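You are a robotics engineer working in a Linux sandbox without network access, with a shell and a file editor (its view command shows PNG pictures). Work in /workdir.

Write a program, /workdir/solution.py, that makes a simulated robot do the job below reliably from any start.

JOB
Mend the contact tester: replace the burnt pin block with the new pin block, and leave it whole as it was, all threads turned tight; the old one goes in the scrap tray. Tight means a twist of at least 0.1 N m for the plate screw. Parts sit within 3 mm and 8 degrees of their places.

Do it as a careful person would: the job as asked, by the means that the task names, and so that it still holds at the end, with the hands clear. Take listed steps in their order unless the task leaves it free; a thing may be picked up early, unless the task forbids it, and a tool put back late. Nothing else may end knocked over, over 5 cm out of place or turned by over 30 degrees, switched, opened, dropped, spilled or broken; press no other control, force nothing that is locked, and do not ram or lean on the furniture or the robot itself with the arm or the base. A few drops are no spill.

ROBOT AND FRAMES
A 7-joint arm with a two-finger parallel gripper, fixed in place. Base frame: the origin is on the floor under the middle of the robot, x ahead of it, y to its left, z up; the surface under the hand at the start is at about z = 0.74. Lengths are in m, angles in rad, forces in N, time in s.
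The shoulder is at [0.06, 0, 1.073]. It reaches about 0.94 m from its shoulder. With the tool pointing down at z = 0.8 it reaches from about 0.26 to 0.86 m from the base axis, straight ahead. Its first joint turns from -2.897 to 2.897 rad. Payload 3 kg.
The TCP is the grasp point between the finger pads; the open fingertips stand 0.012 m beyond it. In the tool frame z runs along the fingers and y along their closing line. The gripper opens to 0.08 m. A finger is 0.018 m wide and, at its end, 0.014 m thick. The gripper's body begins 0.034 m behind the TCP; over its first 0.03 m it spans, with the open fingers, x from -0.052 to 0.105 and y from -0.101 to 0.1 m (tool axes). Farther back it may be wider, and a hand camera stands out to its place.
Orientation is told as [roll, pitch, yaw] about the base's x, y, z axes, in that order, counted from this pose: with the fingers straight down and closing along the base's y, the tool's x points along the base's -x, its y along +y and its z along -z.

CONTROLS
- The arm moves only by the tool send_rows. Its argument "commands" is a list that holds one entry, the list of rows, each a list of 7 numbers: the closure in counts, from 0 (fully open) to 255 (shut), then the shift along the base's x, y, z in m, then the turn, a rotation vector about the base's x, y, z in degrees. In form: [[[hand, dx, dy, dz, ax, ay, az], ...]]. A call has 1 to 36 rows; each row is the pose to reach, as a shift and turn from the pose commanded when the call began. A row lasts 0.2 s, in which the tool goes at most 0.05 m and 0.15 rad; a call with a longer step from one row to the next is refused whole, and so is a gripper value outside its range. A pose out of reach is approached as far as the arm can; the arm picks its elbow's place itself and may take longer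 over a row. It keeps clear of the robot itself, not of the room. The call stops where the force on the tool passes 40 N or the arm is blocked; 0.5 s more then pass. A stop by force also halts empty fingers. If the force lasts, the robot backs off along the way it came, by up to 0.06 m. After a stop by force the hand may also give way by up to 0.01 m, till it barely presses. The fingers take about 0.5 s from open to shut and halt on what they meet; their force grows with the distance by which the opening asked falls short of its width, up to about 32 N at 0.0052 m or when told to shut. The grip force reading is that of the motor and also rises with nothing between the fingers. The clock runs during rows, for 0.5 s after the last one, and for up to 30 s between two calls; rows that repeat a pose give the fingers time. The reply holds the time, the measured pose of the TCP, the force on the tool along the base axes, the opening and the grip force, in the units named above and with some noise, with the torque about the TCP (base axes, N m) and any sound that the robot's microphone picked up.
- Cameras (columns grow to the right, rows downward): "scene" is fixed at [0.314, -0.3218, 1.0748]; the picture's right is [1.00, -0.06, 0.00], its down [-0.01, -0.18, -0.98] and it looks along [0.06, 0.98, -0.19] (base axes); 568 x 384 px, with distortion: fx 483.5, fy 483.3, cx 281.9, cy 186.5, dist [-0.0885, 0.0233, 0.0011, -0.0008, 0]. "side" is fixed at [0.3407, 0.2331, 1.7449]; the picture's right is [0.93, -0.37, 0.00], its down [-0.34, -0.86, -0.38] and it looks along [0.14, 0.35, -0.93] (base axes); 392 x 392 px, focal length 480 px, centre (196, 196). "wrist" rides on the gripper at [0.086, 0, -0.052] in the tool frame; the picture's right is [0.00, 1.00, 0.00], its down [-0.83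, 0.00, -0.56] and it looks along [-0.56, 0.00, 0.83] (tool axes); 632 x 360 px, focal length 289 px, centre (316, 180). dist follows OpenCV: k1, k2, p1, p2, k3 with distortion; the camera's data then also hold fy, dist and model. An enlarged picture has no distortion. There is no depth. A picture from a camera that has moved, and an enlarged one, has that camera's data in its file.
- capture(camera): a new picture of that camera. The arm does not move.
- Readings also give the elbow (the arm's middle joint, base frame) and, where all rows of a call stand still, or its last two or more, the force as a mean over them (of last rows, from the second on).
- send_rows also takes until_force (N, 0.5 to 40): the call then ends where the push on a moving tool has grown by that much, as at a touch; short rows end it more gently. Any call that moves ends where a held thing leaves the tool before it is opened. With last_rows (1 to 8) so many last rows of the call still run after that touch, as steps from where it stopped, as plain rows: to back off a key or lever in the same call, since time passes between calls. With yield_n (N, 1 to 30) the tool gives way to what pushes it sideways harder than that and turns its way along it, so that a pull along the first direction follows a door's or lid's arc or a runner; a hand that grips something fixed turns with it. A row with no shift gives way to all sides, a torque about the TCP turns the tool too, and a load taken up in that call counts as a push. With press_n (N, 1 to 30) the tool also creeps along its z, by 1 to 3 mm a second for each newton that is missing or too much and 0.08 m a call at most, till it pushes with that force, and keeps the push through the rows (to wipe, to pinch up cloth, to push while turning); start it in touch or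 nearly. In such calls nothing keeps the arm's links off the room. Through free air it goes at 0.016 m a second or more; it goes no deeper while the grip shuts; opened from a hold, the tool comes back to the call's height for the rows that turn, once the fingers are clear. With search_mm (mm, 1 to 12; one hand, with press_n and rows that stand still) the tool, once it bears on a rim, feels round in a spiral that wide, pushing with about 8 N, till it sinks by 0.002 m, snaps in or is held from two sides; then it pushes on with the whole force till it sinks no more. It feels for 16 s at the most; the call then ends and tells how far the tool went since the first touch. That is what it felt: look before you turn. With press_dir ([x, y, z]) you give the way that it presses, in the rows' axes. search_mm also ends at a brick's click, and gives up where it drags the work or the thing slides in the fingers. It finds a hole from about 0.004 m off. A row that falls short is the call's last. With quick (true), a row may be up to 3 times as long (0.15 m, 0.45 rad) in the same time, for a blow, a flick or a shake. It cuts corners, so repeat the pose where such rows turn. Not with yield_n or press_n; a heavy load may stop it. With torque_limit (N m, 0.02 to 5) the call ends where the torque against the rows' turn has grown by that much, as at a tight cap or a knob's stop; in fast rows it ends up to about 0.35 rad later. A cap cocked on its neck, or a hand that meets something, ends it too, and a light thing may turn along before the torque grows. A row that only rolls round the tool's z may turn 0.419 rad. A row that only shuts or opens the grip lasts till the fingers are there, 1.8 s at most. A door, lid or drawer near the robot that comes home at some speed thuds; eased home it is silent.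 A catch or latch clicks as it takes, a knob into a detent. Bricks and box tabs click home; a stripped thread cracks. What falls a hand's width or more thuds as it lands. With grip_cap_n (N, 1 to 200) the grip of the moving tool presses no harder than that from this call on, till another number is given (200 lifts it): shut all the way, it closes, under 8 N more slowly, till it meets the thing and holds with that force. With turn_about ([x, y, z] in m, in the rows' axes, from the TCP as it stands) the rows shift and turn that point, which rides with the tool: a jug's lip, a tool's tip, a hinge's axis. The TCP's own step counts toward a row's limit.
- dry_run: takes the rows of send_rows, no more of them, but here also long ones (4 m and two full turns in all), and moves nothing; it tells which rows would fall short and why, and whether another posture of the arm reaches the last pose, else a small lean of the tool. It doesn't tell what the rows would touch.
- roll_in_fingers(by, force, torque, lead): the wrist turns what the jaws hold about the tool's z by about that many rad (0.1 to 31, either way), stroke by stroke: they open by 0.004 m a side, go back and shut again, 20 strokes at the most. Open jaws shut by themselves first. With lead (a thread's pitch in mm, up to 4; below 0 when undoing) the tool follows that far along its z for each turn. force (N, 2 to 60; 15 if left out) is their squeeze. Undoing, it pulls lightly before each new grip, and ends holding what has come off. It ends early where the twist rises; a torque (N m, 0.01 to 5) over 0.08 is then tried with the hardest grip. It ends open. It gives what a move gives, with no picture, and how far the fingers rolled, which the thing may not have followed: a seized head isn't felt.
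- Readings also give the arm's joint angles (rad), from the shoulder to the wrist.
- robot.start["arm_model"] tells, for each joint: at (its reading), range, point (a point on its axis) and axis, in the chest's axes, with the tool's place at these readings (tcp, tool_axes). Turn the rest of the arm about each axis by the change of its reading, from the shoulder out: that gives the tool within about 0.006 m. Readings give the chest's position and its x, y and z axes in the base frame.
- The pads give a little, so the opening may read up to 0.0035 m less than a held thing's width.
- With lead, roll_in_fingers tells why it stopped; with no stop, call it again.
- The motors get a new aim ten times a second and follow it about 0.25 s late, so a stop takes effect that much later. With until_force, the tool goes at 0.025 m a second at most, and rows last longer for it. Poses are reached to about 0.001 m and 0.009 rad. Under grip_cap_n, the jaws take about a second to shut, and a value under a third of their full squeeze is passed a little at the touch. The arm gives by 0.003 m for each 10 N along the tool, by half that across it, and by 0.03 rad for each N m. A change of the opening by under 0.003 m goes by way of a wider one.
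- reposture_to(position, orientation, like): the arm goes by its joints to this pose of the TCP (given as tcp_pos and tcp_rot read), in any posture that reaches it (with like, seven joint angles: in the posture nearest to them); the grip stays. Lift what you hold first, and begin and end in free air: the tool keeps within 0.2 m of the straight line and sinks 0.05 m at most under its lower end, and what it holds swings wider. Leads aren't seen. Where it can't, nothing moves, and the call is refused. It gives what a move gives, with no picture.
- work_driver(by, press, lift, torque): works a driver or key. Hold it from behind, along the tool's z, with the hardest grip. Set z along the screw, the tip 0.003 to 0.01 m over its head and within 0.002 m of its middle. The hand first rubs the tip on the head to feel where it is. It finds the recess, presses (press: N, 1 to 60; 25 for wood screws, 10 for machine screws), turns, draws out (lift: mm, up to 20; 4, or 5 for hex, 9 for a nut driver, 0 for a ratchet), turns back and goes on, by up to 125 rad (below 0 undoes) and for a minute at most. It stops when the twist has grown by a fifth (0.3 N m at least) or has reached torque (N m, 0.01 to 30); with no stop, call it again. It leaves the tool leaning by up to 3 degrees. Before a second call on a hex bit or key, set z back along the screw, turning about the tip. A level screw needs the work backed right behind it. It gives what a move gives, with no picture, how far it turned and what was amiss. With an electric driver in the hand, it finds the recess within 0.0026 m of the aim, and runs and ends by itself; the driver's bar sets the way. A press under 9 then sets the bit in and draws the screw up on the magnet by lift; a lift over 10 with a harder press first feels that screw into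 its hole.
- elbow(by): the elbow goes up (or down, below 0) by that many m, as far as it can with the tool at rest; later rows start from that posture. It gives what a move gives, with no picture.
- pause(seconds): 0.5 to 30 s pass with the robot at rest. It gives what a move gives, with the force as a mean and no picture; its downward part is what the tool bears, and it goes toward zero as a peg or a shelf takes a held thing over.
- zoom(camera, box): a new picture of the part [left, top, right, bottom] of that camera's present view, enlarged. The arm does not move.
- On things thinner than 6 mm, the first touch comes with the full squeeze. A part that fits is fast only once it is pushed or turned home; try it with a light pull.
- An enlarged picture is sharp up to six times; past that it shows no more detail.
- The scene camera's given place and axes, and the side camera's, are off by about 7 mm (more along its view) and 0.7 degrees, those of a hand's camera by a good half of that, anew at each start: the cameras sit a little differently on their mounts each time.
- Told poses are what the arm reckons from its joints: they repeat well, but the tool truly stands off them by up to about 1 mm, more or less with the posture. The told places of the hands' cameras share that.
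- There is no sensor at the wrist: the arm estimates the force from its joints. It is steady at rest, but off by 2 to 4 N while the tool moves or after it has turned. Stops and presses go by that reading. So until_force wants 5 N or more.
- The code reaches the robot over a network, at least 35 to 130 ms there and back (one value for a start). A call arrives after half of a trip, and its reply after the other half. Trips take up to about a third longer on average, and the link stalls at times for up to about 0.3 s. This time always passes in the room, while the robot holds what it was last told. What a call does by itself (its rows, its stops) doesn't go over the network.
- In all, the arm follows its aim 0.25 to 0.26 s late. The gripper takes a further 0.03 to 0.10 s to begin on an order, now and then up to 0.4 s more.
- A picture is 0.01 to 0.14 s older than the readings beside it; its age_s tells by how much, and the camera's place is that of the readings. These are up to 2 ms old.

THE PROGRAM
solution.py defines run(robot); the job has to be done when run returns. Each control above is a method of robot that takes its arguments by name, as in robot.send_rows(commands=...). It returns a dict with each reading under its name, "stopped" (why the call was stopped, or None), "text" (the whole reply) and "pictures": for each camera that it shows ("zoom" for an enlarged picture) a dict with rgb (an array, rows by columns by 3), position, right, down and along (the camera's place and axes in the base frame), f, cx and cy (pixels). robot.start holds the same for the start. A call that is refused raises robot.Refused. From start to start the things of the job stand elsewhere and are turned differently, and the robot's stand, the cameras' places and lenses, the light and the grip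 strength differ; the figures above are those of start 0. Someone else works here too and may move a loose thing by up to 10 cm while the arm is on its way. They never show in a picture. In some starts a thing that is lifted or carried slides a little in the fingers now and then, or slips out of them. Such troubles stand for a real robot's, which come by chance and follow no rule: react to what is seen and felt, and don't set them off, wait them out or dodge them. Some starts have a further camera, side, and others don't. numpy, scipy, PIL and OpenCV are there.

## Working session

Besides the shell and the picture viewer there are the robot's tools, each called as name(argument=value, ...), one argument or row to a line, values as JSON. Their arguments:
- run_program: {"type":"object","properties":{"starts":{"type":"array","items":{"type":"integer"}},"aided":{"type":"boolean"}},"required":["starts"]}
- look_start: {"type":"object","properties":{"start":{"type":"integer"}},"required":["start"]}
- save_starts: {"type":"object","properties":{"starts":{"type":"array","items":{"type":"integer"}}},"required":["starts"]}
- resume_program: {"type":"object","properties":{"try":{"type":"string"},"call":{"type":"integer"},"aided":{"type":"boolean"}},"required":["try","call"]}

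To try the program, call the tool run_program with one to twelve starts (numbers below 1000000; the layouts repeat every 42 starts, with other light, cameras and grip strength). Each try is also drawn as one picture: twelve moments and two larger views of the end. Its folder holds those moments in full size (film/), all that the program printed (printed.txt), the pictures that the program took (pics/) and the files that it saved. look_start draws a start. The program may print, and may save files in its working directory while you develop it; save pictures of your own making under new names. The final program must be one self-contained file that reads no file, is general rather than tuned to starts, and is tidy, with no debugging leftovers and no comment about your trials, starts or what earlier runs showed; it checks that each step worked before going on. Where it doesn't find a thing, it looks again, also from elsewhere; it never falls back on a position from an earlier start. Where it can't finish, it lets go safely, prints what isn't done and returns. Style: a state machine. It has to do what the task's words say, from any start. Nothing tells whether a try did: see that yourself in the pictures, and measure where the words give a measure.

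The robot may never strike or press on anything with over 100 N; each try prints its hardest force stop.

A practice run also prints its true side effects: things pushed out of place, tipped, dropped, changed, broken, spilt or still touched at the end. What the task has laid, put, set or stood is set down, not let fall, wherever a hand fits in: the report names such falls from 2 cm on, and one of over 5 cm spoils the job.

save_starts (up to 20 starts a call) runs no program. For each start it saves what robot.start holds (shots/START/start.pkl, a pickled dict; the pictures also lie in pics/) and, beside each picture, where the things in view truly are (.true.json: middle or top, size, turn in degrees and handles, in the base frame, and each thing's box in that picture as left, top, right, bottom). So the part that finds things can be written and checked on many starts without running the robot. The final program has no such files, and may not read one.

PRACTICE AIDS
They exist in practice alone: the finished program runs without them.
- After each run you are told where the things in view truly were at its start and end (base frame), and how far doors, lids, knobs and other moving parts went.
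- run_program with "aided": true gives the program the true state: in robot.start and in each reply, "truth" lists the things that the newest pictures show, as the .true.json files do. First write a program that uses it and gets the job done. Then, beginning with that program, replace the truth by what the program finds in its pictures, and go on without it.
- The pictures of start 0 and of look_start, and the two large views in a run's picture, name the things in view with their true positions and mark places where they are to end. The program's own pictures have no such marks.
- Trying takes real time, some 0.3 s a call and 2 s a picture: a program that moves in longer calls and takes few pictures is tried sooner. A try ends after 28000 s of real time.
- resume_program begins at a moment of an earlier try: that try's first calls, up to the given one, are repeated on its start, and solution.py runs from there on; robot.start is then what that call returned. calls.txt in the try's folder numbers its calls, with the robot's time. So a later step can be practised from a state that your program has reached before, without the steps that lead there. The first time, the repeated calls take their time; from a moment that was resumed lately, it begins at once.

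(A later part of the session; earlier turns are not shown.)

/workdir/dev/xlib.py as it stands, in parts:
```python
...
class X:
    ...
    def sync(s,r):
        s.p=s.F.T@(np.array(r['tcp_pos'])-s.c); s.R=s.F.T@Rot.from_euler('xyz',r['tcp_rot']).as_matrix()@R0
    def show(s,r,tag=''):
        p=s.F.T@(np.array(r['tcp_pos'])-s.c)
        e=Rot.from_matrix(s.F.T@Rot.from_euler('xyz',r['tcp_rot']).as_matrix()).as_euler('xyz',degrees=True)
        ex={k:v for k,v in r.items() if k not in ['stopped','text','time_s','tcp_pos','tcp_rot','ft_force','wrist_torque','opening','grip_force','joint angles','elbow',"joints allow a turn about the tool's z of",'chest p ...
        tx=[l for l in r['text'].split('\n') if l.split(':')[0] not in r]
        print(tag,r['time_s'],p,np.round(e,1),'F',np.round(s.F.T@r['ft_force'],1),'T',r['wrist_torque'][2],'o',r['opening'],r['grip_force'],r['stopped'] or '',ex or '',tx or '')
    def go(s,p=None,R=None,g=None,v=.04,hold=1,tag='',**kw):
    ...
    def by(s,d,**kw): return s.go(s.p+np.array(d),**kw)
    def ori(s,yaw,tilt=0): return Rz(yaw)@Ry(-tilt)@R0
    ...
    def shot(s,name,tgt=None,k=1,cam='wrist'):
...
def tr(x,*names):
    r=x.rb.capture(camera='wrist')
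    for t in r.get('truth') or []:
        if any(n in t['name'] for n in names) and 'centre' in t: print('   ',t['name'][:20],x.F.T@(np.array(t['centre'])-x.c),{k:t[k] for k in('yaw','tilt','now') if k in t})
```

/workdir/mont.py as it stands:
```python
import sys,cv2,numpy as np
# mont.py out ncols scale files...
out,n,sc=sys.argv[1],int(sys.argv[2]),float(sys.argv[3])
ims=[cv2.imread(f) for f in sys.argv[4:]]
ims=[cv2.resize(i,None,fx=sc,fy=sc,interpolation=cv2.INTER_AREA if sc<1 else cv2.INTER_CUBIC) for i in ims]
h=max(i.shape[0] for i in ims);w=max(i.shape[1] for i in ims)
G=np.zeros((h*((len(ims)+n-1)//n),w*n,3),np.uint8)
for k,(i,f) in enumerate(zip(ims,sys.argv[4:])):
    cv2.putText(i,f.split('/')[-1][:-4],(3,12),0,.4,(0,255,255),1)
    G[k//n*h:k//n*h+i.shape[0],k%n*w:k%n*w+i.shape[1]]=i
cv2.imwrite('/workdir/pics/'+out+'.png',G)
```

View /workdir/pics/m.png

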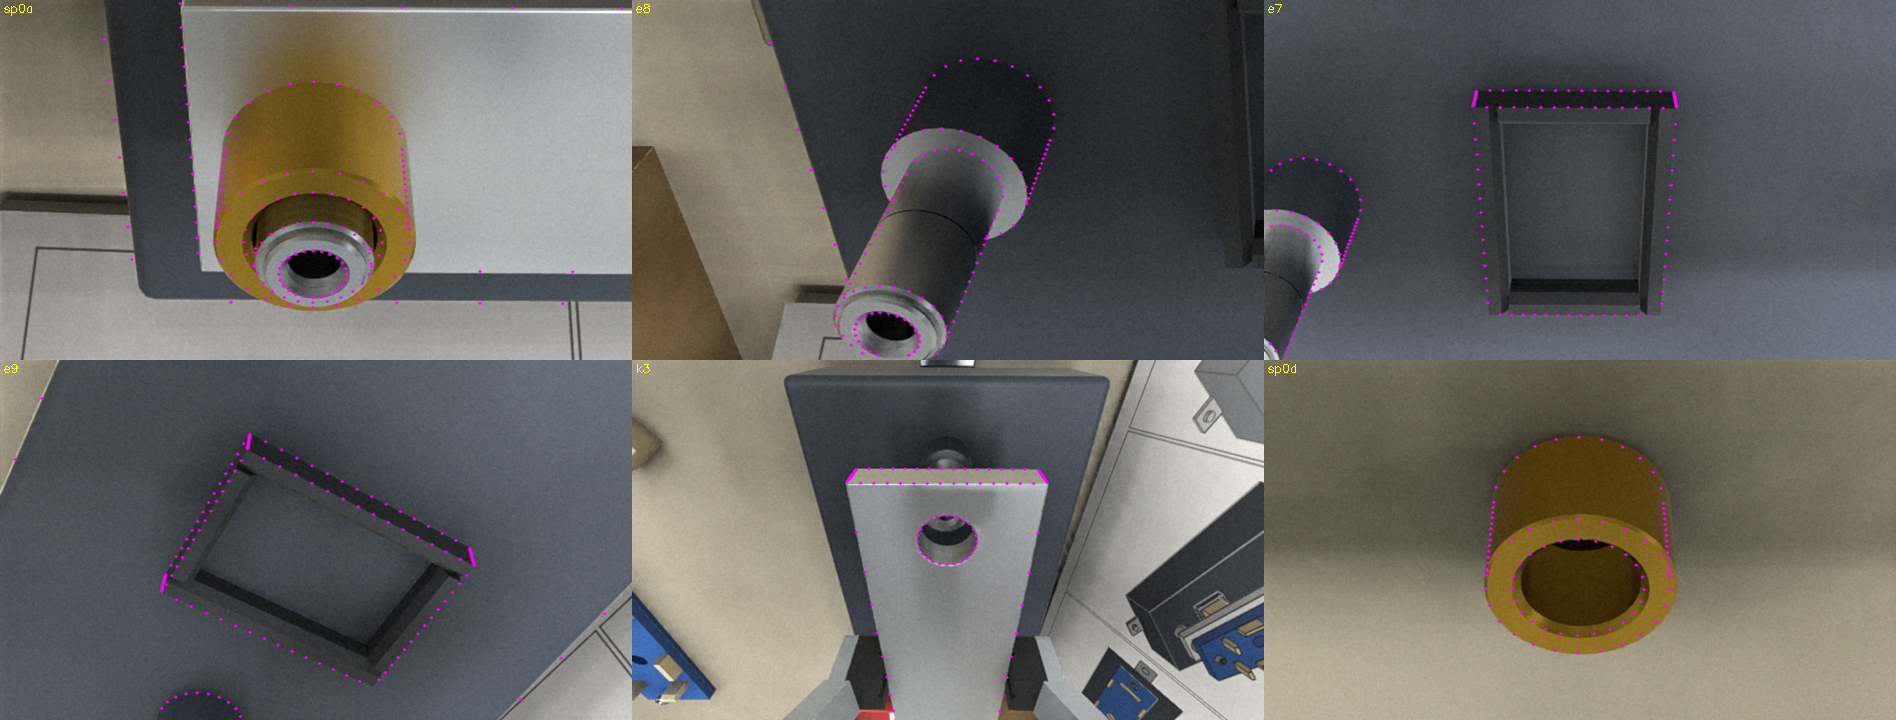

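```bash
cd /workdir; tail -1 runs/007_start37/calls.txt
cat dev/xlib.py - > solution.py <<'E'
def run(robot):
    x=X(robot,(0.5140,0.4361),-45,g=120)
    O=lambda w:255*(1-w/.08)
    def pick(u,v,z,a,w):
        x.go((u,v,.87),x.ori(a),g=O(w));x.go((u,v,z+.03));x.go((u,v,z),v=.005);x.go(g=255,hold=2);x.go((u,v,.87))
    def put(u,v,z,a,w,n):
        x.go((u,v,.87),x.ori(a));x.go((u,v,z+.029));x.shot(n+'0');x.go((u,v,z),v=.001,hold=2,until_force=10,tag='put');x.shot(n+'1');x.go(g=O(w),hold=2);x.go((u,v,.87));tr(x,n)
    pick(-.0755,-.162,.759,35,.044);put(.0235+.0012,0.001,.799,91,.036,'new')
    pick(.04,-.15,.753,0,.056);put(-.02+.0008,0.0007,.809,0,.056,'keeper')
    pick(-.2,-.1,.7535,90,.04);put(.0732,0,.8175,90,.034,'spacer')
    pick(-.2,-.1605,.7535,90,.04);put(-.072,0.0015,.8175,90,.034,'brass')
    pick(.0814-.006,-.2497,.753,0,.076);put(-.006+.0007,0.0007,.831,0,.076,'plate')
    x.go((.1,-.06,1.0),x.ori(90))
    x.go((.2025,-.06,1.0),x.ori(90,55),g=255)
    x.go((.2025,-.0,.8485))
    x.go((.2025,.018,.8485))
    r=x.go((.2025,.036,.8485),until_force=8,v=.002,hold=0,tag='push')
    x.go((.2025,-.02,.86)); tr(x,'way','electric')
    x.go((.2025,-.05,1.0),x.ori(90),g=0)
    x.go((.2025,.07,1.0)); x.go((.2025,.07,.944));x.go(g=255,hold=3)
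    x.go((.2025,.07,1.08),v=.02)
    for u in(.072,-.072):
        x.go((u,0,1.08),x.ori(90)); x.go((u,0,.838+.198+.005)); x.shot(f'h{u}a',(u,0,.832),6)
        r=robot.work_driver(by=100,press=10,lift=4,torque=.3);x.show(r,'drive');x.sync(r)
        x.by((0,0,.03),v=.01); x.shot(f'h{u}b',x.p-[0,0,.22],6);tr(x,'plate')
E
sed -i "s/'chest axes','truth'/'chest axes','stops so far','mean force','truth'/; s/ex={k:v for k,v in r.items() if k not in/ex={k:v for k,v in r.items() if k[:7]!='stopped' and k not in/; s/r\['stopped'\] or ''/(r['stopped'] or '')[:90]/" dev/xlib.py solution.py
```

```text
145 288.2 s capture
```

resume_program(
  try="007_start37",
  call=145,
  aided=true,
)

```text
start 37: the program ran to its end; ended at 500 s after 91 calls; force stops 3, the hardest at 40 N; side effects: tr rack power is still touched; picture: runs/008_start37/film.png
truly, at the start (base frame, m): new pin block middle [0.346, 0.375, 0.758], turned -100.0 degrees; keeper plate middle [0.514, 0.436, 0.8], turned -45.0 degrees; brass spacer middle [0.463, 0.487, 0.811], turned -45.0 degrees; nest plate middle [0.514, 0.436, 0.831], turned -45.0 degrees; plate screw middle [0.463, 0.487, 0.822], turned -45.0 degrees; plate screw middle [0.565, 0.385, 0.822], turned -45.0 degrees; burnt pin block middle [0.531, 0.42, 0.798], turned -45.0 degrees; scrap tray top [0.613, 0.252, 0.744], turned -49.0 degrees; electric cross screwdriver middle [0.706, 0.342, 0.899], turned -45.0 degrees; scrap tray middle [0.613, 0.252, 0.752], turned -49.0 degrees; way bar (green end pushed in: it drives in; red: o middle [0.703, 0.339, 0.848], slid to 0.005 (shut -0.005, open 0.005); electric cross screwdriver shaft middle [0.707, 0.342, 0.795], turned to 0.0 degrees (shut 0.0, open 360.0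); cross screwdriver middle [0.768, 0.282, 0.841], turned -45.0 degrees; leaflet middle [0.586, 0.611, 0.873], turned -48.0 degrees
truly, at the end (base frame, m): new pin block middle [0.531, 0.419, 0.798], turned -45.0 degrees; keeper plate middle [0.515, 0.436, 0.8], turned -45.0 degrees; brass spacer middle [0.463, 0.487, 0.811], turned -45.0 degrees; nest plate middle [0.515, 0.436, 0.83], turned -45.0 degrees; plate screw middle [0.463, 0.487, 0.822], turned 7.0 degrees; plate screw middle [0.565, 0.385, 0.822], turned -157.0 degrees; burnt pin block middle [0.614, 0.251, 0.762], turned -45.0 degrees; scrap tray top [0.613, 0.252, 0.744], turned -49.0 degrees; electric cross screwdriver middle [0.465, 0.49, 1.014], turned 138.0 degrees; way bar (green end pushed in: it drives in; red: o middle [0.468, 0.493, 0.963], slid to 0.005 (shut -0.005, open 0.005); electric cross screwdriver shaft middle [0.464, 0.488, 0.91], turned to 6173.0 degrees (shut 0.0, open 360.0); leaflet middle [0.586, 0.611, 0.873], turned -48.0 degrees; screw stand middle [0.397, 0.595, 0.749], turned -45.0 degrees; scrap tray middle [0.613, 0.252, 0.752], turned -49.0 degrees; cross screwdriver middle [0.768, 0.282, 0.841], turned -45.0 degrees
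truly, parts that move: way bar (green end pushed in: it drives in; red: o slides from -5 (shut) to 5 (open) mm: 5 at the start, -5 to 5 on the way, 5 at the end; electric cross screwdriver shaft turns from 0 (shut) to 360 (open) degrees: 0 at the start, 0 to 14217.9 on the way, 6173 at the end
 0.5 -54.9  89.6] F [-0.1  0.6  1.7] T 0.19 o 0.0 21.8   
 401.4 [0.2024 0.0183 0.8484] [  0.5 -54.9  89.6] F [-0.   0.8  1.4] T 0.21 o 0.0 21.9   
push 403.9 [0.2024 0.0356 0.8488] [  0.5 -54.9  89.6] F [-1.1 -3.7  0.8] T -0.02 o 0.0 21.9  {'heard': 'click'} 
 405.1 [ 0.2025 -0.0198  0.8601] [  0.2 -55.   89.7] F [-0.8 -0.4  0.9] T -0.11 o 0.0 21.8   
    way bar (green end p [0.2023 0.0763 0.848 ] {'now': 0.005}
    electric cross screw [0.2023 0.0721 0.899 ] {'yaw': 136.0, 'tilt': 1}
    electric cross screw [0.2023 0.0706 0.795 ] {'now': 14217.9}
 407.6 [ 0.2019 -0.0496  1.0002] [-0.1 -0.2 89.7] F [ 1.6  0.3 -0.5] T -0.15 o 0.08 0.0   
 409.2 [0.2021 0.0701 1.0002] [ 0.   0.  89.8] F [-0.5 -0.2 -0.7] T -0.11 o 0.08 0.1   
 410.3 [0.2019 0.0704 0.9439] [ 0.   0.  89.8] F [-0.7 -0.4 -0.3] T -0.07 o 0.08 0.1   
 412.1 [0.202  0.0705 0.9441] [ 0.  -0.1 89.8] F [-0.2 -0.9 -0.2] T -0.02 o 0.0421 28.0   
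 414.3 [0.2022 0.0699 1.0796] [ 0.   0.  89.8] F [ 0.6  0.5 -3.6] T -0.15 o 0.0421 28.1   
 415.9 [0.0717 0.0006 1.0799] [ 0.   0.  89.8] F [ 1.6 -0.1 -2.1] T -0.11 o 0.0421 27.6   
 416.9 [ 0.0718 -0.0002  1.0407] [ 0.  -0.1 89.8] F [-0.6 -0.1 -4. ] T -0.12 o 0.0421 27.8   
drive 450.7 [0.0721 0.0008 1.0254] [ 0.2 -0.2 90.4] F [ 1.2 -1.1 -4.2] T -0.19 o 0.0424 28.1 the force on the tool passed its limit at 40 N (the readings are from after the stop); the {'turned': 0.0} 
 452.3 [0.0724 0.0008 1.0557] [ 0.2 -0.2 90.4] F [ 0.1 -0.3 -4.5] T -0.15 o 0.0424 28.3   
    keeper plate [0.0008 0.0006 0.8   ] {'yaw': -45.0, 'tilt': 0}
    nest plate [0.0008 0.0006 0.831 ] {'yaw': -45.0, 'tilt': 0}
    plate screw [-0.0721 -0.0001  0.828 ] {'yaw': 133.0, 'tilt': 0}
    plate screw [ 0.0722 -0.0001  0.822 ] {'yaw': -157.0, 'tilt': 0}
 454.1 [-0.0723 -0.0013  1.0804] [ 0.1 -0.2 89.7] F [-1.1 -1.6 -4.2] T -0.11 o 0.0424 27.9   
 455.0 [-0.0725 -0.0005  1.0408] [-0.1  0.1 89.8] F [-0.4 -1.2 -3.8] T -0.11 o 0.0424 28.3   
drive 497.9 [-0.0716  0.0009  1.0168] [ 0.  -0.6 90.6] F [-0.1 -0.1 -4.1] T -0.25 o 0.0424 27.9 the force on the tool passed its limit at 40 N (the readings are from after the stop); the {'turned': 0.0} 
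 499.5 [-0.0718  0.001   1.0468] [ 0.  -0.6 90.6] F [-0.9  0.4 -5. ] T -0.3 o 0.0424 27.9   
    keeper plate [0.0008 0.0006 0.8   ] {'yaw': -45.0, 'tilt': 0}
    nest plate [0.0008 0.0006 0.83  ] {'yaw': -45.0, 'tilt': 0}
    plate screw [-0.0721 -0.0001  0.822 ] {'yaw': 7.0, 'tilt': 0}
    plate screw [ 0.0722 -0.0001  0.822 ] {'yaw': -157.0, 'tilt': 0}
```

```bash
cd /workdir/runs/008_start37; grep -E "^(put|    )|stopped" printed.txt | head -24| cut -c1-170
```

```text
put 307.1 [0.0243 0.0007 0.8038] [-0.2 -0.2 90.8] F [ 0.5 -1.2  0. ] T -0.15 o 0.0232 28.0 stopped in row 32: the force on the tool changed by as much as was asked; the c
    new pin block [ 0.0241 -0.0001  0.798 ] {'yaw': -45.0, 'tilt': 0}
put 324.8 [-0.019   0.0006  0.8327] [-0.2  0.2 -0.1] F [ 0.1 -0.8 -1.5] T 0.05 o 0.0398 28.0 stopped in row 10: the force on the tool changed by as much as was asked; the
    keeper plate [0.0008 0.0006 0.8   ] {'yaw': -45.0, 'tilt': 0}
put 347.6 [0.0727 0.0001 0.8183] [ 0.2 -0.2 90.3] F [-0.6 -0.2 -0.3] T 0.28 o 0.0199 27.8   
    brass spacer [-0.2    -0.1606  0.747 ] {'yaw': -45.0, 'tilt': 0}
    brass spacer [ 0.0722 -0.0001  0.811 ] {'yaw': -45.0, 'tilt': 0}
put 366.6 [-0.0716  0.0012  0.8334] [ 0.2 -0.2 90.3] F [ 0.1 -1.  -1.5] T -0.03 o 0.0198 27.6 stopped in row 20: the force on the tool changed by as much as was asked; th
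    brass spacer [-0.0721 -0.0001  0.811 ] {'yaw': -45.0, 'tilt': 0}
    brass spacer [ 0.0722 -0.0001  0.811 ] {'yaw': -45.0, 'tilt': 0}
put 390.3 [-0.0054  0.0007  0.8313] [ 0.  -0.1 -0.3] F [ 1.5 -2.3  0.2] T 0.17 o 0.0578 28.2   
    keeper plate [0.0008 0.0006 0.8   ] {'yaw': -45.0, 'tilt': 0}
    nest plate [0.0008 0.0006 0.831 ] {'yaw': -45.0, 'tilt': 0}
    plate screw [-0.0721 -0.0001  0.828 ] {'yaw': 133.0, 'tilt': 0}
    plate screw [ 0.0722 -0.0001  0.828 ] {'yaw': -61.0, 'tilt': 0}
    way bar (green end p [0.2023 0.0763 0.848 ] {'now': 0.005}
    electric cross screw [0.2023 0.0721 0.899 ] {'yaw': 136.0, 'tilt': 1}
    electric cross screw [0.2023 0.0706 0.795 ] {'now': 14217.9}
    keeper plate [0.0008 0.0006 0.8   ] {'yaw': -45.0, 'tilt': 0}
    nest plate [0.0008 0.0006 0.831 ] {'yaw': -45.0, 'tilt': 0}
    plate screw [-0.0721 -0.0001  0.828 ] {'yaw': 133.0, 'tilt': 0}
    plate screw [ 0.0722 -0.0001  0.822 ] {'yaw': -157.0, 'tilt': 0}
    keeper plate [0.0008 0.0006 0.8   ] {'yaw': -45.0, 'tilt': 0}
    nest plate [0.0008 0.0006 0.83  ] {'yaw': -45.0, 'tilt': 0}
```

```bash
cd /workdir; grep -B2 work_driver runs/008_start37/calls.txt | tail -8; cat dev/xlib.py - > solution.py <<'E'
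def run(robot):
    x=X(robot,(0.5140,0.4361),-45,g=255)
    tr(x,'electric')
    for u,kw in((.072,dict(press=10,lift=4)),(-.072,dict(press=10,lift=4,torque=.15))):
        x.go((u,0,1.08),x.ori(90)); x.go((u,0,.838+.198+.005))
        r=robot.work_driver(by=100,**kw);x.show(r,'drive');x.sync(r);print([l for l in r['text'].split('\n') if l[:5] not in('chest','joint','elbow')])
        tr(x,'electric','plate screw');x.by((0,0,.03),v=.01); x.shot(f'h{u}b',x.p-[0,0,.22],6)
E
```

```text
--
224 416.9 s send_rows
225 416.9 s zoom
226 450.7 s work_driver
--
231 455.0 s send_rows
232 455.1 s zoom
233 497.9 s work_driver
```

resume_program(
  try="008_start37",
  call=223,
  aided=true,
)

```text
start 37: the program ran to its end; ended at 565 s after 13 calls; force stops 1, the hardest at 40 N; side effects: tr rack power is still touched; picture: runs/009_start37/film.png
truly, at the start (base frame, m): new pin block middle [0.346, 0.375, 0.758], turned -100.0 degrees; keeper plate middle [0.514, 0.436, 0.8], turned -45.0 degrees; brass spacer middle [0.463, 0.487, 0.811], turned -45.0 degrees; nest plate middle [0.514, 0.436, 0.831], turned -45.0 degrees; plate screw middle [0.463, 0.487, 0.822], turned -45.0 degrees; plate screw middle [0.565, 0.385, 0.822], turned -45.0 degrees; burnt pin block middle [0.531, 0.42, 0.798], turned -45.0 degrees; scrap tray top [0.613, 0.252, 0.744], turned -49.0 degrees; electric cross screwdriver middle [0.706, 0.342, 0.899], turned -45.0 degrees; scrap tray middle [0.613, 0.252, 0.752], turned -49.0 degrees; way bar (green end pushed in: it drives in; red: o middle [0.703, 0.339, 0.848], slid to 0.005 (shut -0.005, open 0.005); electric cross screwdriver shaft middle [0.707, 0.342, 0.795], turned to 0.0 degrees (shut 0.0, open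 360.0); cross screwdriver middle [0.768, 0.282, 0.841], turned -45.0 degrees; leaflet middle [0.586, 0.611, 0.873], turned -48.0 degrees
truly, at the end (base frame, m): new pin block middle [0.531, 0.419, 0.798], turned -45.0 degrees; keeper plate middle [0.514, 0.436, 0.8], turned -45.0 degrees; brass spacer middle [0.463, 0.487, 0.811], turned -45.0 degrees; brass spacer middle [0.565, 0.385, 0.811], turned -44.0 degrees; nest plate middle [0.542, 0.461, 0.809], turned -45.0 degrees; plate screw middle [0.488, 0.508, 0.802], turned 130.0 degrees; plate screw middle [0.589, 0.406, 0.802], turned -80.0 degrees; burnt pin block middle [0.614, 0.251, 0.762], turned -45.0 degrees; scrap tray top [0.613, 0.252, 0.744], turned -49.0 degrees; electric cross screwdriver middle [0.463, 0.488, 1.002], turned 135.0 degrees; way bar (green end pushed in: it drives in; red: o middle [0.467, 0.491, 0.951], slid to 0.005 (shut -0.005, open 0.005); electric cross screwdriver shaft middle [0.463, 0.488, 0.898], turned to 14217.9 degrees (shut 0.0, open 360.0); leaflet middle [0.586, 0.611, 0.873], turned -48.0 degrees; screw stand middle [0.397, 0.595, 0.749], turned -45.0 degrees; cross screwdriver middle [0.768, 0.282, 0.841], turned -45.0 degrees; scrap tray middle [0.613, 0.252, 0.752], turned -49.0 degrees
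truly, parts that move: way bar (green end pushed in: it drives in; red: o slides from -5 (shut) to 5 (open) mm: 5 at the start, 5 to 5 on the way, 5 at the end; electric cross screwdriver shaft turns from 0 (shut) to 360 (open) degrees: 0 at the start, 0 to 14217.9 on the way, 14217.9 at the end
    electric cross screw [0.0722 0.0013 1.034 ] {'yaw': 135.0, 'tilt': 1}
    electric cross screw [ 0.0722 -0.0001  0.93  ] {'now': 14217.9}
 416.7 [0.0725 0.0001 1.0804] [-0.1 -0.3 89.7] F [ 0.3  2.3 -3.3] T -0.02 o 0.0418 28.3   
 417.7 [0.0718 0.0001 1.0417] [-0.1 -0.4 89.7] F [ 0.3  0.1 -5. ] T -0.08 o 0.0418 28.3   
drive 488.1 [ 0.074  -0.0006  1.0236] [ 0.4 -0.6 89.7] F [ 0.4  2.2 -4.3] T -0.22 o 0.0418 27.6 the bit has found no recess {'turned': 0.0} 
['time_s: 488.1', 'tcp_pos: [0.5659, 0.3833, 1.0236]', 'tcp_rot: [0.007, -0.01, 0.78]', 'ft_force: [1.8, 1.3, -4.3]', 'wrist_torque: [-0.14, 0.11, -0.22]', 'opening: 0.0418', 'grip_force: 27.6', 'stops so far: 2, the hardest at 40 N', 'turned: 0.0', 'stopped: the bit has found no recess']
    plate screw [-0.0692  0.0325  0.802 ] {'yaw': 130.0, 'tilt': 44}
    plate screw [0.0743 0.0317 0.802 ] {'yaw': -80.0, 'tilt': 44}
    electric cross screw [0.0729 0.0006 0.972 ] {'yaw': 135.0, 'tilt': 1}
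    electric cross screw [ 0.0722 -0.0001  0.868 ] {'now': 14217.9}
 489.8 [ 0.0743 -0.0012  1.0545] [ 0.5 -0.7 89.7] F [-0.1  1.1 -4.3] T -0.18 o 0.0418 28.2   
 491.5 [-0.0726 -0.0013  1.0809] [ 0.1 -0.3 90. ] F [-0.1  2.1 -4.8] T -0.03 o 0.0418 27.7   
 492.4 [-0.0724 -0.001   1.0417] [ 0.   0.  90.1] F [-0.   1.8 -4.2] T -0.09 o 0.0418 28.0   
drive 563.6 [-0.0721 -0.0006  1.0243] [-0.  -0.4 90.1] F [-0.3  0.6 -4.5] T -0.14 o 0.0418 28.1 the bit has found no recess {'turned': 0.0} 
['time_s: 563.6', 'tcp_pos: [0.4626, 0.4866, 1.0243]', 'tcp_rot: [0.0, -0.007, 0.787]', 'ft_force: [0.2, 0.6, -4.5]', 'wrist_torque: [0.18, -0.03, -0.14]', 'opening: 0.0418', 'grip_force: 28.1', 'stops so far: 2, the hardest at 40 N', 'turned: 0.0', 'stopped: the bit has found no recess']
    plate screw [-0.0692  0.0325  0.802 ] {'yaw': 130.0, 'tilt': 44}
    plate screw [0.0743 0.0317 0.802 ] {'yaw': -80.0, 'tilt': 44}
    electric cross screw [-0.0728  0.0006  0.973 ] {'yaw': 135.0, 'tilt': 0}
    electric cross screw [-0.0721 -0.0001  0.869 ] {'now': 14217.9}
 565.3 [-0.0725 -0.0009  1.0533] [-0.  -0.4 90.1] F [-0.1  0.8 -4.4] T -0.28 o 0.0418 28.0
```

```bash
cd /workdir; sed -n 36,46p runs/006_start37/calls.txt; cat dev/xlib.py - > solution.py <<'E'
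def run(robot):
    x=X(robot,(0.5140,0.4361),-45,g=0)
    x.go(R=x.ori(180));x.go((.2025,-.06,1.01),x.ori(90))
    x.go((.2025,-.06,1.0),x.ori(90,55),g=255)
    x.go((.2025,-.0,.8485))
    x.go((.2025,.018,.8485))
    r=x.go((.2025,.036,.8485),v=.002,hold=0,tag='push')
    x.go((.2025,-.02,.86))
    x.go((.2025,-.05,1.0),x.ori(90),g=0)
    x.go((.2025,.07,1.0)); x.go((.2025,.07,.944));x.go(g=255,hold=3)
    x.go((.2025,.07,1.08),v=.02)
    tr(x,'electric')
    for u,kw in((.072,dict(press=10,lift=4)),(-.072,dict(press=10,lift=4,torque=.15))):
        x.go((u,0,1.08),x.ori(90)); x.go((u,0,.838+.198+.005))
        r=robot.work_driver(by=100,**kw);x.show(r,'drive');x.sync(r);print([l for l in r['text'].split('\n') if l[:5] not in('chest','joint','elbow')])
        tr(x,'electric','plate screw');x.by((0,0,.03),v=.01); x.shot(f'h{u}b',x.p-[0,0,.22],6)
E
```

```text
36 153.3 s send_rows
37 154.5 s send_rows
38 154.6 s zoom
39 157.9 s send_rows
40 159.5 s send_rows
41 160.7 s send_rows
42 160.8 s capture
43 164.2 s send_rows
44 167.6 s send_rows
45 170.9 s send_rows
46 172.5 s send_rows
```

resume_program(
  try="006_start37",
  call=42,
  aided=true,
)

```text
start 37: the program ran to its end; ended at 257 s after 25 calls; force stops 1, the hardest at 40 N; side effects: tr rack power is still touched; picture: runs/010_start37/film.png
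truly, at the start (base frame, m): new pin block middle [0.346, 0.375, 0.758], turned -100.0 degrees; keeper plate middle [0.514, 0.436, 0.8], turned -45.0 degrees; brass spacer middle [0.463, 0.487, 0.811], turned -45.0 degrees; nest plate middle [0.514, 0.436, 0.831], turned -45.0 degrees; plate screw middle [0.463, 0.487, 0.822], turned -45.0 degrees; plate screw middle [0.565, 0.385, 0.822], turned -45.0 degrees; burnt pin block middle [0.531, 0.42, 0.798], turned -45.0 degrees; scrap tray top [0.613, 0.252, 0.744], turned -49.0 degrees; electric cross screwdriver middle [0.706, 0.342, 0.899], turned -45.0 degrees; scrap tray middle [0.613, 0.252, 0.752], turned -49.0 degrees; way bar (green end pushed in: it drives in; red: o middle [0.703, 0.339, 0.848], slid to 0.005 (shut -0.005, open 0.005); electric cross screwdriver shaft middle [0.707, 0.342, 0.795], turned to 0.0 degrees (shut 0.0, open 360.0); cross screwdriver middle [0.768, 0.282, 0.841], turned -45.0 degrees; leaflet middle [0.586, 0.611, 0.873], turned -48.0 degrees
truly, at the end (base frame, m): new pin block middle [0.346, 0.375, 0.758], turned -100.0 degrees; keeper plate middle [0.514, 0.436, 0.8], turned -45.0 degrees; brass spacer middle [0.463, 0.487, 0.811], turned -45.0 degrees; nest plate middle [0.514, 0.436, 0.83], turned -45.0 degrees; plate screw middle [0.463, 0.487, 0.822], turned 24.0 degrees; plate screw middle [0.565, 0.385, 0.822], turned -146.0 degrees; burnt pin block middle [0.531, 0.42, 0.798], turned -45.0 degrees; scrap tray top [0.613, 0.252, 0.744], turned -49.0 degrees; electric cross screwdriver middle [0.465, 0.487, 1.014], turned 136.0 degrees; way bar (green end pushed in: it drives in; red: o middle [0.468, 0.491, 0.964], slid to 0.005 (shut -0.005, open 0.005); electric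 cross screwdriver shaft middle [0.464, 0.487, 0.91], turned to 8258.1 degrees (shut 0.0, open 360.0); leaflet middle [0.586, 0.611, 0.873], turned -48.0 degrees; screw stand middle [0.397, 0.595, 0.749], turned -45.0 degrees; cross screwdriver middle [0.768, 0.282, 0.841], turned -45.0 degrees; scrap tray middle [0.613, 0.252, 0.752], turned -49.0 degrees
truly, parts that move: way bar (green end pushed in: it drives in; red: o slides from -5 (shut) to 5 (open) mm: 5 at the start, -5 to 5 on the way, 5 at the end; electric cross screwdriver shaft turns from 0 (shut) to 360 (open) degrees: 0 at the start, 0 to 14217.9 on the way, 8258.1 at the end
43] [-0.   0.1 89.9] F [ 1.7 -0.8  0.3] T 0.04 o 0.042 28.2   
 185.6 [0.2031 0.0697 1.08  ] [ 0.   0.2 89.9] F [ 1.9 -1.6 -3.4] T -0.14 o 0.0418 27.9   
    electric cross screw [0.203  0.0728 1.035 ] {'yaw': 135.0, 'tilt': 1}
    electric cross screw [0.2023 0.0706 0.931 ] {'now': 14217.9}
 187.2 [ 0.0722 -0.0004  1.0792] [ 0.   0.2 89.9] F [ 1.5 -3.3 -2.1] T -0.13 o 0.0418 27.8   
 188.2 [ 0.0719 -0.0001  1.0408] [-0.   0.1 89.9] F [ 1.4 -2.7 -2.4] T -0.03 o 0.0418 27.6   
drive 218.8 [0.0716 0.0006 1.0257] [-0.   0.3 90.5] F [ 1.3 -1.2 -2.6] T -0.13 o 0.0421 27.6 the force on the tool passed its limit at 40 N (the readings are from after the stop); the {'turned': 0.0} 
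['time_s: 218.8', 'tcp_pos: [0.5651, 0.3859, 1.0257]', 'tcp_rot: [0.0, 0.005, 0.794]', 'ft_force: [0.1, -1.8, -2.6]', 'wrist_torque: [0.13, -0.06, -0.13]', 'opening: 0.0421', 'grip_force: 27.6', 'stops so far: 1, the hardest at 40 N', 'stopped: the force on the tool passed its limit at 40 N (the readings are from after the stop); the commanded pose is now the measured one', 'turned: 0.0']
    plate screw [-0.0721 -0.0001  0.828 ] {'yaw': 133.0, 'tilt': 0}
    plate screw [ 0.0722 -0.0001  0.822 ] {'yaw': -146.0, 'tilt': 0}
    electric cross screw [0.0715 0.0035 0.984 ] {'yaw': 137.0, 'tilt': 1}
    electric cross screw [0.0715 0.0006 0.88  ] {'now': 11261.8}
 220.5 [0.0713 0.0005 1.0557] [-0.   0.3 90.5] F [ 0.6 -2.3 -2.8] T -0.15 o 0.0421 27.9   
 222.2 [-0.0717  0.0003  1.08  ] [ 0.3  0.  90.3] F [ 2.1 -1.9 -3.3] T 0.04 o 0.0421 27.6   
 223.2 [-0.0711 -0.      1.0417] [ 0.3 -0.1 90.3] F [ 1.3 -1.9 -1.7] T -0.04 o 0.0421 27.9   
drive 254.8 [-0.0708 -0.0021  1.0234] [ 0.6 -0.6 90.4] F [ 2.3 -2.5 -2.1] T -0.08 o 0.042 28.4 the bit climbs out: the screw is home, or wants a harder push {'turned': 0.0} 
['time_s: 254.8', 'tcp_pos: [0.4625, 0.4847, 1.0234]', 'tcp_rot: [0.01, -0.01, 0.792]', 'ft_force: [-0.1, -3.4, -2.1]', 'wrist_torque: [0.41, -0.05, -0.08]', 'opening: 0.042', 'grip_force: 28.4', 'stops so far: 1, the hardest at 40 N', 'turned: 0.0', 'stopped: the bit climbs out: the screw is home, or wants a harder push']
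    plate screw [-0.0721 -0.0001  0.822 ] {'yaw': 24.0, 'tilt': 0}
    plate screw [ 0.0722 -0.0001  0.822 ] {'yaw': -146.0, 'tilt': 0}
    electric cross screw [-0.0713  0.0021  0.984 ] {'yaw': 136.0, 'tilt': 1}
    electric cross screw [-0.0713  0.0006  0.88  ] {'now': 8258.1}
 256.5 [-0.0707 -0.0021  1.0533] [ 0.6 -0.6 90.4] F [ 2.3 -2.8 -2.8] T -0.12 o 0.042 28.4
```

```bash
cd /workdir; grep -B3 work_driver runs/010_start37/calls.txt | tail -9; cat dev/xlib.py - > solution.py <<'E'
def run(robot):
    x=X(robot,(0.5140,0.4361),-45,g=255)
    u=.072
    x.go((u,0,1.08),x.ori(90)); x.go((u,0,.838+.198+.005))
    r=robot.work_driver(by=100,press=18,lift=4);x.show(r,'drive');x.sync(r)
    tr(x,'electric','plate screw')
    x.go(hold=3,tag='still');x.go(hold=3,tag='still')
    for n in (5,5,12,12,12,12): x.go(hold=5,press_n=n,tag=f'press{n}')
    tr(x,'electric','plate screw')
    x.by((0,0,.03),v=.01)
    u=-.072
    x.go((u,0,1.08),x.ori(90)); x.go((u,-.0007,.838+.198+.002));x.go(hold=3,tag='still')
    for n in (5,7,12,12,12,12,12,12): x.go(hold=14,press_n=n,tag=f'press{n}')
    tr(x,'electric','plate screw')
E
```

```text
55 185.6 s capture
56 187.2 s send_rows
57 188.2 s send_rows
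58 218.8 s work_driver
--
61 220.6 s zoom
62 222.2 s send_rows
63 223.2 s send_rows
64 254.8 s work_driver
```

resume_program(
  try="010_start37",
  call=55,
  aided=true,
)

```text
start 37: the program ran to its end; ended at 264 s after 26 calls; force stops 7, the hardest at 40 N; side effects: tr rack power is still touched; picture: runs/011_start37/film.png
truly, at the start (base frame, m): new pin block middle [0.346, 0.375, 0.758], turned -100.0 degrees; keeper plate middle [0.514, 0.436, 0.8], turned -45.0 degrees; brass spacer middle [0.463, 0.487, 0.811], turned -45.0 degrees; nest plate middle [0.514, 0.436, 0.831], turned -45.0 degrees; plate screw middle [0.463, 0.487, 0.822], turned -45.0 degrees; plate screw middle [0.565, 0.385, 0.822], turned -45.0 degrees; burnt pin block middle [0.531, 0.42, 0.798], turned -45.0 degrees; scrap tray top [0.613, 0.252, 0.744], turned -49.0 degrees; electric cross screwdriver middle [0.706, 0.342, 0.899], turned -45.0 degrees; scrap tray middle [0.613, 0.252, 0.752], turned -49.0 degrees; way bar (green end pushed in: it drives in; red: o middle [0.703, 0.339, 0.848], slid to 0.005 (shut -0.005, open 0.005); electric cross screwdriver shaft middle [0.707, 0.342, 0.795], turned to 0.0 degrees (shut 0.0, open 360.0); cross screwdriver middle [0.768, 0.282, 0.841], turned -45.0 degrees; leaflet middle [0.586, 0.611, 0.873], turned -48.0 degrees
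truly, at the end (base frame, m): new pin block middle [0.346, 0.375, 0.758], turned -100.0 degrees; keeper plate middle [0.514, 0.436, 0.8], turned -45.0 degrees; brass spacer middle [0.463, 0.487, 0.811], turned -45.0 degrees; nest plate middle [0.514, 0.436, 0.83], turned -45.0 degrees; plate screw middle [0.463, 0.487, 0.822], turned 35.0 degrees; plate screw middle [0.565, 0.385, 0.822], turned -160.0 degrees; burnt pin block middle [0.531, 0.42, 0.798], turned -45.0 degrees; scrap tray top [0.613, 0.252, 0.744], turned -49.0 degrees; electric cross screwdriver middle [0.465, 0.489, 0.982], turned 136.0 degrees; way bar (green end pushed in: it drives in; red: o middle [0.468, 0.492, 0.931], slid to 0.005 (shut -0.005, open 0.005); electric cross screwdriver shaft middle [0.464, 0.488, 0.878], turned to 5652.7 degrees (shut 0.0, open 360.0); leaflet middle [0.586, 0.611, 0.873], turned -48.0 degrees; screw stand middle [0.397, 0.595, 0.749], turned -45.0 degrees; scrap tray middle [0.613, 0.252, 0.752], turned -49.0 degrees; cross screwdriver middle [0.768, 0.282, 0.841], turned -45.0 degrees
truly, parts that move: way bar (green end pushed in: it drives in; red: o slides from -5 (shut) to 5 (open) mm: 5 at the start, -5 to 5 on the way, 5 at the end; electric cross screwdriver shaft turns from 0 (shut) to 360 (open) degrees: 0 at the start, 0 to 14217.9 on the way, 5652.7 at the end
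2.2 -2.3 -1.5] T 0.07 o 0.0418 28.8 stopped in row 1: the force on the tool passed its limit at 40 N (the readings are from af  
press12 231.3 [0.074  0.0023 1.0148] [ 0.5  0.4 90.1] F [ 1.7 -1.1  0. ] T 0.01 o 0.0418 27.5 stopped in row 6: the force on the tool passed its limit at 40 N (the readings are from af  
press12 233.2 [0.0736 0.0033 1.0158] [ 0.5  0.4 90.4] F [ 1.4 -1.4  0.7] T 0.02 o 0.0418 27.8 stopped in row 6: the force on the tool passed its limit at 40 N (the readings are from af  
    plate screw [-0.0721 -0.0001  0.828 ] {'yaw': 133.0, 'tilt': 0}
    plate screw [ 0.0722 -0.0001  0.822 ] {'yaw': -160.0, 'tilt': 0}
    electric cross screw [0.0729 0.0063 0.983 ] {'yaw': 136.0, 'tilt': 2}
    electric cross screw [0.0729 0.0021 0.879 ] {'now': 9275.3}
 234.9 [0.0733 0.0032 1.0455] [ 0.5  0.6 90.4] F [-0.2 -1.2 -3.3] T -0.16 o 0.0418 27.9   
 237.2 [-0.0721 -0.0004  1.0794] [ 0.   0.1 90.2] F [ 0.6 -3.1 -2.7] T -0.09 o 0.0418 28.1   
 239.2 [-0.0723 -0.0013  1.0377] [ 0.   0.1 90.2] F [ 1.6 -2.3 -2.4] T -0.02 o 0.0418 27.9   
still 240.5 [-0.0721 -0.0013  1.0377] [ 0.   0.1 90.2] F [ 1.5 -2.3 -2.4] T -0.05 o 0.0418 28.3   
press5 244.1 [-0.0723 -0.0008  1.0239] [ 0.   0.1 90.2] F [ 0.9 -1.2  0.9] T -0.03 o 0.0418 28.3   
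press7 247.7 [-0.0719 -0.0006  1.0215] [-0.  -0.6 90.2] F [0.8 0.5 2. ] T -0.01 o 0.0418 27.5   
press12 251.2 [-0.0719 -0.0006  1.018 ] [-0.1 -0.5 90.2] F [1.8 0.2 6.7] T 0.13 o 0.0418 27.4   
press12 254.8 [-0.0723 -0.0011  1.0149] [-0.1 -0.3 90.3] F [ 2.  -1.8  7.8] T 0.11 o 0.042 28.1   
press12 258.4 [-0.0725 -0.0014  1.0148] [-0.2 -0.1 90.3] F [ 2.  -2.   7.8] T 0.28 o 0.0418 28.0   
press12 260.4 [-0.0725 -0.0013  1.0154] [-0.2 -0.1 90.9] F [ 1.8 -1.3 -0.6] T -0.01 o 0.0418 28.0 stopped in row 5: the force on the tool passed its limit at 40 N (the readings are from af  
press12 262.0 [-0.0725 -0.0011  1.0145] [-0.2  0.  91. ] F [ 2.3 -2.3 -1.5] T 0.04 o 0.0418 27.8 stopped in row 6: the force on the tool passed its limit at 40 N (the readings are from af  
press12 264.2 [-0.0719 -0.0011  1.0145] [-0.1  0.  91. ] F [ 2.5 -2.3 -1.4] T 0.05 o 0.0418 27.7 stopped in row 8: the force on the tool passed its limit at 40 N (the readings are from af  
    plate screw [-0.0721 -0.0001  0.822 ] {'yaw': 35.0, 'tilt': 0}
    plate screw [ 0.0722 -0.0001  0.822 ] {'yaw': -160.0, 'tilt': 0}
    electric cross screw [-0.0728  0.0021  0.982 ] {'yaw': 136.0, 'tilt': 1}
    electric cross screw [-0.0721  0.0013  0.878 ] {'now': 5652.7}
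```

```bash
cd /workdir; head -9 runs/011_start37/printed.txt
```

```text
 187.4 [ 0.0717 -0.0003  1.0793] [-0.   0.1 89.9] F [ 1.5 -3.2 -2.2] T -0.13 o 0.0418 28.1   
 188.3 [0.0716 0.0001 1.0408] [-0.   0.1 89.9] F [ 0.2 -2.9 -2.5] T -0.08 o 0.0418 27.7   
drive 220.7 [0.0736 0.0013 1.0155] [ 0.5  0.3 90. ] F [ 0.1 -1.2 -4.8] T -0.1 o 0.0418 28.3 the force on the tool passed its limit at 40 N (the readings are from after the stop); the {'turned': 0.0} 
    plate screw [-0.0721 -0.0001  0.828 ] {'yaw': 133.0, 'tilt': 0}
    plate screw [ 0.0722 -0.0001  0.822 ] {'yaw': -143.0, 'tilt': 0}
    electric cross screw [0.0729 0.0049 0.984 ] {'yaw': 135.0, 'tilt': 2}
    electric cross screw [0.0722 0.0013 0.88  ] {'now': 9795.6}
still 222.2 [0.0739 0.0013 1.0167] [ 0.5  0.4 90. ] F [ 0.3 -1.8 -1.7] T -0.04 o 0.0418 28.1   
still 223.6 [0.0739 0.0013 1.0167] [ 0.5  0.4 90. ] F [ 0.4 -1.9 -1.8] T -0.06 o 0.0418 27.8   
```

```bash
cd /workdir
cat dev/xlib.py - > solution.py <<'E'
def run(robot):
    x=X(robot,(0.5848,0.5777),-45,g=0)
    def wd(p,R):
        q=R.T@(x.F.T@(np.array([.06,0,1.073])-x.c)-p)-[0,0,-.207];return np.hypot(np.hypot(q[0],q[1])-.088,q[2])
    x.go((0,-.3,1.15),x.ori(90));x.shot('over0')
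    for v in (-.01,0,.01,.015,.02,.025,.03):
        p=np.array([0,v,.9]);r=robot.dry_run(commands=[[[0,*map(float,x.F@(p-x.p)),0,0,0]]]);print(round(wd(p,x.R),4),r['text'][:150],[k for k in r])
    x.go(g=255,hold=3);x.shot('closed',x.p,3);x.go(g=0,hold=3);x.shot('open',x.p,1.7)
    x.go((0,-.03,1.02))
    for i,(yaw,z) in enumerate([(180,.99),(135,.93),(90,.89),(45,.93),(0,.89)]):
        x.go(R=x.ori(yaw));x.go((0,-.01,z)); x.shot(f'cal{i}',(0,0,.828),1.5)
    x.go((0,-.06,1.0));x.go((.1,-.06,1.0),x.ori(90))
    x.go((.2025,-.06,1.0),x.ori(90,55),g=255)
    x.go((.2025,-.0,.8485))
    x.go((.2025,.018,.8485))
    r=x.go((.2025,.036,.8485),v=.002,hold=0,tag='push')
    x.go((.2025,-.02,.86))
    x.go((.2025,-.02,1.0),x.ori(90,28),g=0);x.shot('d0',(.2025,.07,.89),1.3)
    x.go((.2025,.05,.99)); r=x.go((.2025,.071,.946),v=.01);print(wd(x.p,x.R),r['joint angles']);x.go(g=255,hold=3);x.shot('g0')
    r=x.go((.2025,.071,1.03),v=.01);print(wd(x.p,x.R),r['joint angles']);x.go((.17,.03,1.06));x.shot('g1',x.p-[0,0,.07],1.5);x.shot('g2',x.p-[0,0,.14],4)
    tr(x,'electric')
    u=.072
    x.go((u,-.03,1.06));x.shot('g3',(u,0,.832),4); x.go((u,0,1.06));x.go((u,0,.832+.2+.002));x.go(hold=3,tag='still');tr(x,'electric')
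    for n in (5,5,12,12,12,12,12,12,12,12): x.go(hold=7,press_n=n,press_dir=[0,0,-1],tag=f'press{n}')
    x.by((0,0,.02),v=.004);tr(x,'electric','plate screw')
E
```

```text
(no output)
```

run_program(
  starts=[4],
  aided=true,
)

```text
start 4: the program ran to its end; ended at 81 s after 65 calls; force stops 0; side effects: tr rack power is still touched; picture: runs/012_start4/film.png
truly, at the start (base frame, m): new pin block middle [0.516, 0.537, 0.758], turned -7.0 degrees; keeper plate middle [0.585, 0.578, 0.8], turned -45.0 degrees; brass spacer middle [0.534, 0.629, 0.811], turned -45.0 degrees; nest plate middle [0.585, 0.578, 0.831], turned -45.0 degrees; plate screw middle [0.534, 0.629, 0.822], turned -45.0 degrees; burnt pin block middle [0.601, 0.561, 0.798], turned -45.0 degrees; scrap tray top [0.684, 0.394, 0.744], turned -49.0 degrees
truly, at the end (base frame, m): new pin block middle [0.516, 0.537, 0.758], turned -7.0 degrees; keeper plate middle [0.585, 0.578, 0.8], turned -45.0 degrees; brass spacer middle [0.534, 0.629, 0.811], turned -45.0 degrees; nest plate middle [0.585, 0.578, 0.831], turned -45.0 degrees; plate screw middle [0.534, 0.629, 0.822], turned -45.0 degrees; burnt pin block middle [0.601, 0.561, 0.798], turned -45.0 degrees; scrap tray top [0.684, 0.394, 0.744], turned -49.0 degrees; electric cross screwdriver middle [0.637, 0.528, 1.002], turned -45.0 degrees; way bar (green end pushed in: it drives in; red: o middle [0.64, 0.531, 0.952], slid to -0.005 (shut -0.005, open 0.005); electric cross screwdriver shaft middle [0.635, 0.527, 0.898], turned to 9359.0 degrees (shut 0.0, open 360.0); cross screwdriver middle [0.838, 0.423, 0.841], turned -45.0 degrees; scrap tray middle [0.684, 0.394, 0.752], turned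 -49.0 degrees; leaflet middle [0.732, 0.787, 0.873], turned -44.0 degrees; screw stand middle [0.468, 0.737, 0.749], turned -45.0 degrees
truly, parts that move: way bar (green end pushed in: it drives in; red: o slides from -5 (shut) to 5 (open) mm: 5 at the start, -5 to 5 on the way, -5 at the end; electric cross screwdriver shaft turns from 0 (shut) to 360 (open) degrees: 0 at the start, 0 to 9359 on the way, 9359 at the end
] F [ 0.2  1.3 -0.7] T -0.01 o 0.08 0.1   
 46.2 [0.2029 0.0704 0.9463] [ -0.3 -28.1  90. ] F [-1.1  1.8  0. ] T -0.14 o 0.08 0.0   
0.6932687653474788 [0.901, 1.086, -0.593, 0.974, 0.813, 0.778, -0.541]
 48.0 [0.2026 0.0704 0.9461] [ -0.2 -28.   90. ] F [-1.2  2.2  0.1] T -0.16 o 0.0422 40.1   
 50.7 [0.2025 0.0711 1.0296] [ -0.2 -28.   90. ] F [-1.   2.8 -4.3] T -0.11 o 0.042 39.5   
0.7002044242128891 [0.885, 1.009, -0.616, 0.895, 0.74, 0.915, -0.473]
 52.0 [0.17   0.0298 1.0596] [  0.  -27.8  90. ] F [ 0.3  2.3 -4.7] T -0.07 o 0.042 39.3   
    electric cross screw [0.1696 0.0315 1.012 ] {'yaw': -44.0, 'tilt': 1}
    electric cross screw [0.1689 0.0293 0.908 ] {'now': 0.0}
 53.6 [ 0.0724 -0.0297  1.0597] [  0.  -27.8  90. ] F [ 0.8  0.9 -5.2] T 0.13 o 0.042 39.0   
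 54.6 [0.0718 0.0003 1.0597] [  0.  -27.9  90. ] F [-0.3  2.8 -4.1] T -0.03 o 0.042 39.8   
 55.6 [0.0718 0.0003 1.0337] [  0.  -27.8  90. ] F [-2.3  1.8 -2.9] T -0.14 o 0.042 39.1   
still 56.9 [0.0718 0.0003 1.0339] [  0.  -27.8  90. ] F [-1.8  2.1 -2.8] T -0.11 o 0.042 39.3   
    electric cross screw [0.0713 0.0025 0.986 ] {'yaw': -44.0, 'tilt': 1}
    electric cross screw [ 0.0713 -0.0004  0.882 ] {'now': 0.0}
press5 59.2 [ 0.0722 -0.0001  1.0294] [ -0.1 -28.1  90. ] F [1.4 2.3 0.3] T -0.03 o 0.042 39.3   
press5 61.3 [0.0723 0.     1.0294] [ -0.1 -28.   90. ] F [0.9 2.5 1.6] T -0.06 o 0.042 39.5   
press12 63.5 [ 0.0726 -0.0005  1.0319] [ -0.  -28.2  89.9] F [-0.2  2.6 11.3] T -0.13 o 0.042 38.9   
press12 65.7 [0.0725 0.     1.0354] [ -0.1 -28.1  90. ] F [-0.   1.4  9.7] T -0.1 o 0.042 39.3   
press12 67.8 [ 0.0726 -0.0001  1.0354] [ -0.1 -28.1  90. ] F [0.3 2.  8.9] T -0.09 o 0.042 38.8   
press12 70.0 [ 0.0728 -0.0004  1.0354] [  0.  -28.2  90. ] F [-0.1  2.7  8. ] T -0.09 o 0.042 39.1   
press12 72.1 [ 0.0725 -0.0004  1.0354] [ -0.1 -28.2  90. ] F [0.4 2.3 9.9] T -0.08 o 0.042 39.2   
press12 74.3 [ 0.0727 -0.0004  1.0354] [  0.  -28.1  90. ] F [-0.1  2.8  9.1] T -0.1 o 0.042 39.5   
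press12 76.5 [ 0.0727 -0.0004  1.0354] [  0.  -28.1  90. ] F [-0.1  2.8  8. ] T -0.1 o 0.042 39.7   
press12 78.6 [ 0.0727 -0.0004  1.0354] [  0.  -28.1  90. ] F [-0.4  2.3  9.1] T -0.08 o 0.042 38.6   
 80.6 [ 0.0722 -0.0004  1.0499] [ -0.  -27.8  90. ] F [-1.2  3.  -4.1] T -0.14 o 0.042 39.0   
    plate screw [-0.0722  0.0004  0.822 ] {'yaw': -45.0, 'tilt': 0}
    electric cross screw [0.0721 0.0018 1.002 ] {'yaw': -45.0, 'tilt': 1}
    electric cross screw [ 0.0713 -0.0004  0.898 ] {'now': 9359.0}
```

```bash
cd /workdir/runs/012_start4; sed -n 2,8p printed.txt; python3 /workdir/mont.py m 3 .8 over0.png open.png d0.png g0.png g2.png g3.png
```

```text
0.6833 every row is in reach ['stopped', 'text', 'every row is in reach', 'truth', 'pictures']
0.6933 every row is in reach ['stopped', 'text', 'every row is in reach', 'truth', 'pictures']
0.7033 every row is in reach ['stopped', 'text', 'every row is in reach', 'truth', 'pictures']
0.7083 every row is in reach ['stopped', 'text', 'every row is in reach', 'truth', 'pictures']
0.7133 every row is in reach ['stopped', 'text', 'every row is in reach', 'truth', 'pictures']
0.7183 every row is in reach ['stopped', 'text', 'every row is in reach', 'truth', 'pictures']
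0.7232 would fall short: row 1 (row 1: the arm is stretched; short by 0.005 m and 0.0 rad; no clear posture reaches the last pose from here; it does with the ['stopped', 'text', 'would fall short', 'truth', 'pictures']
```

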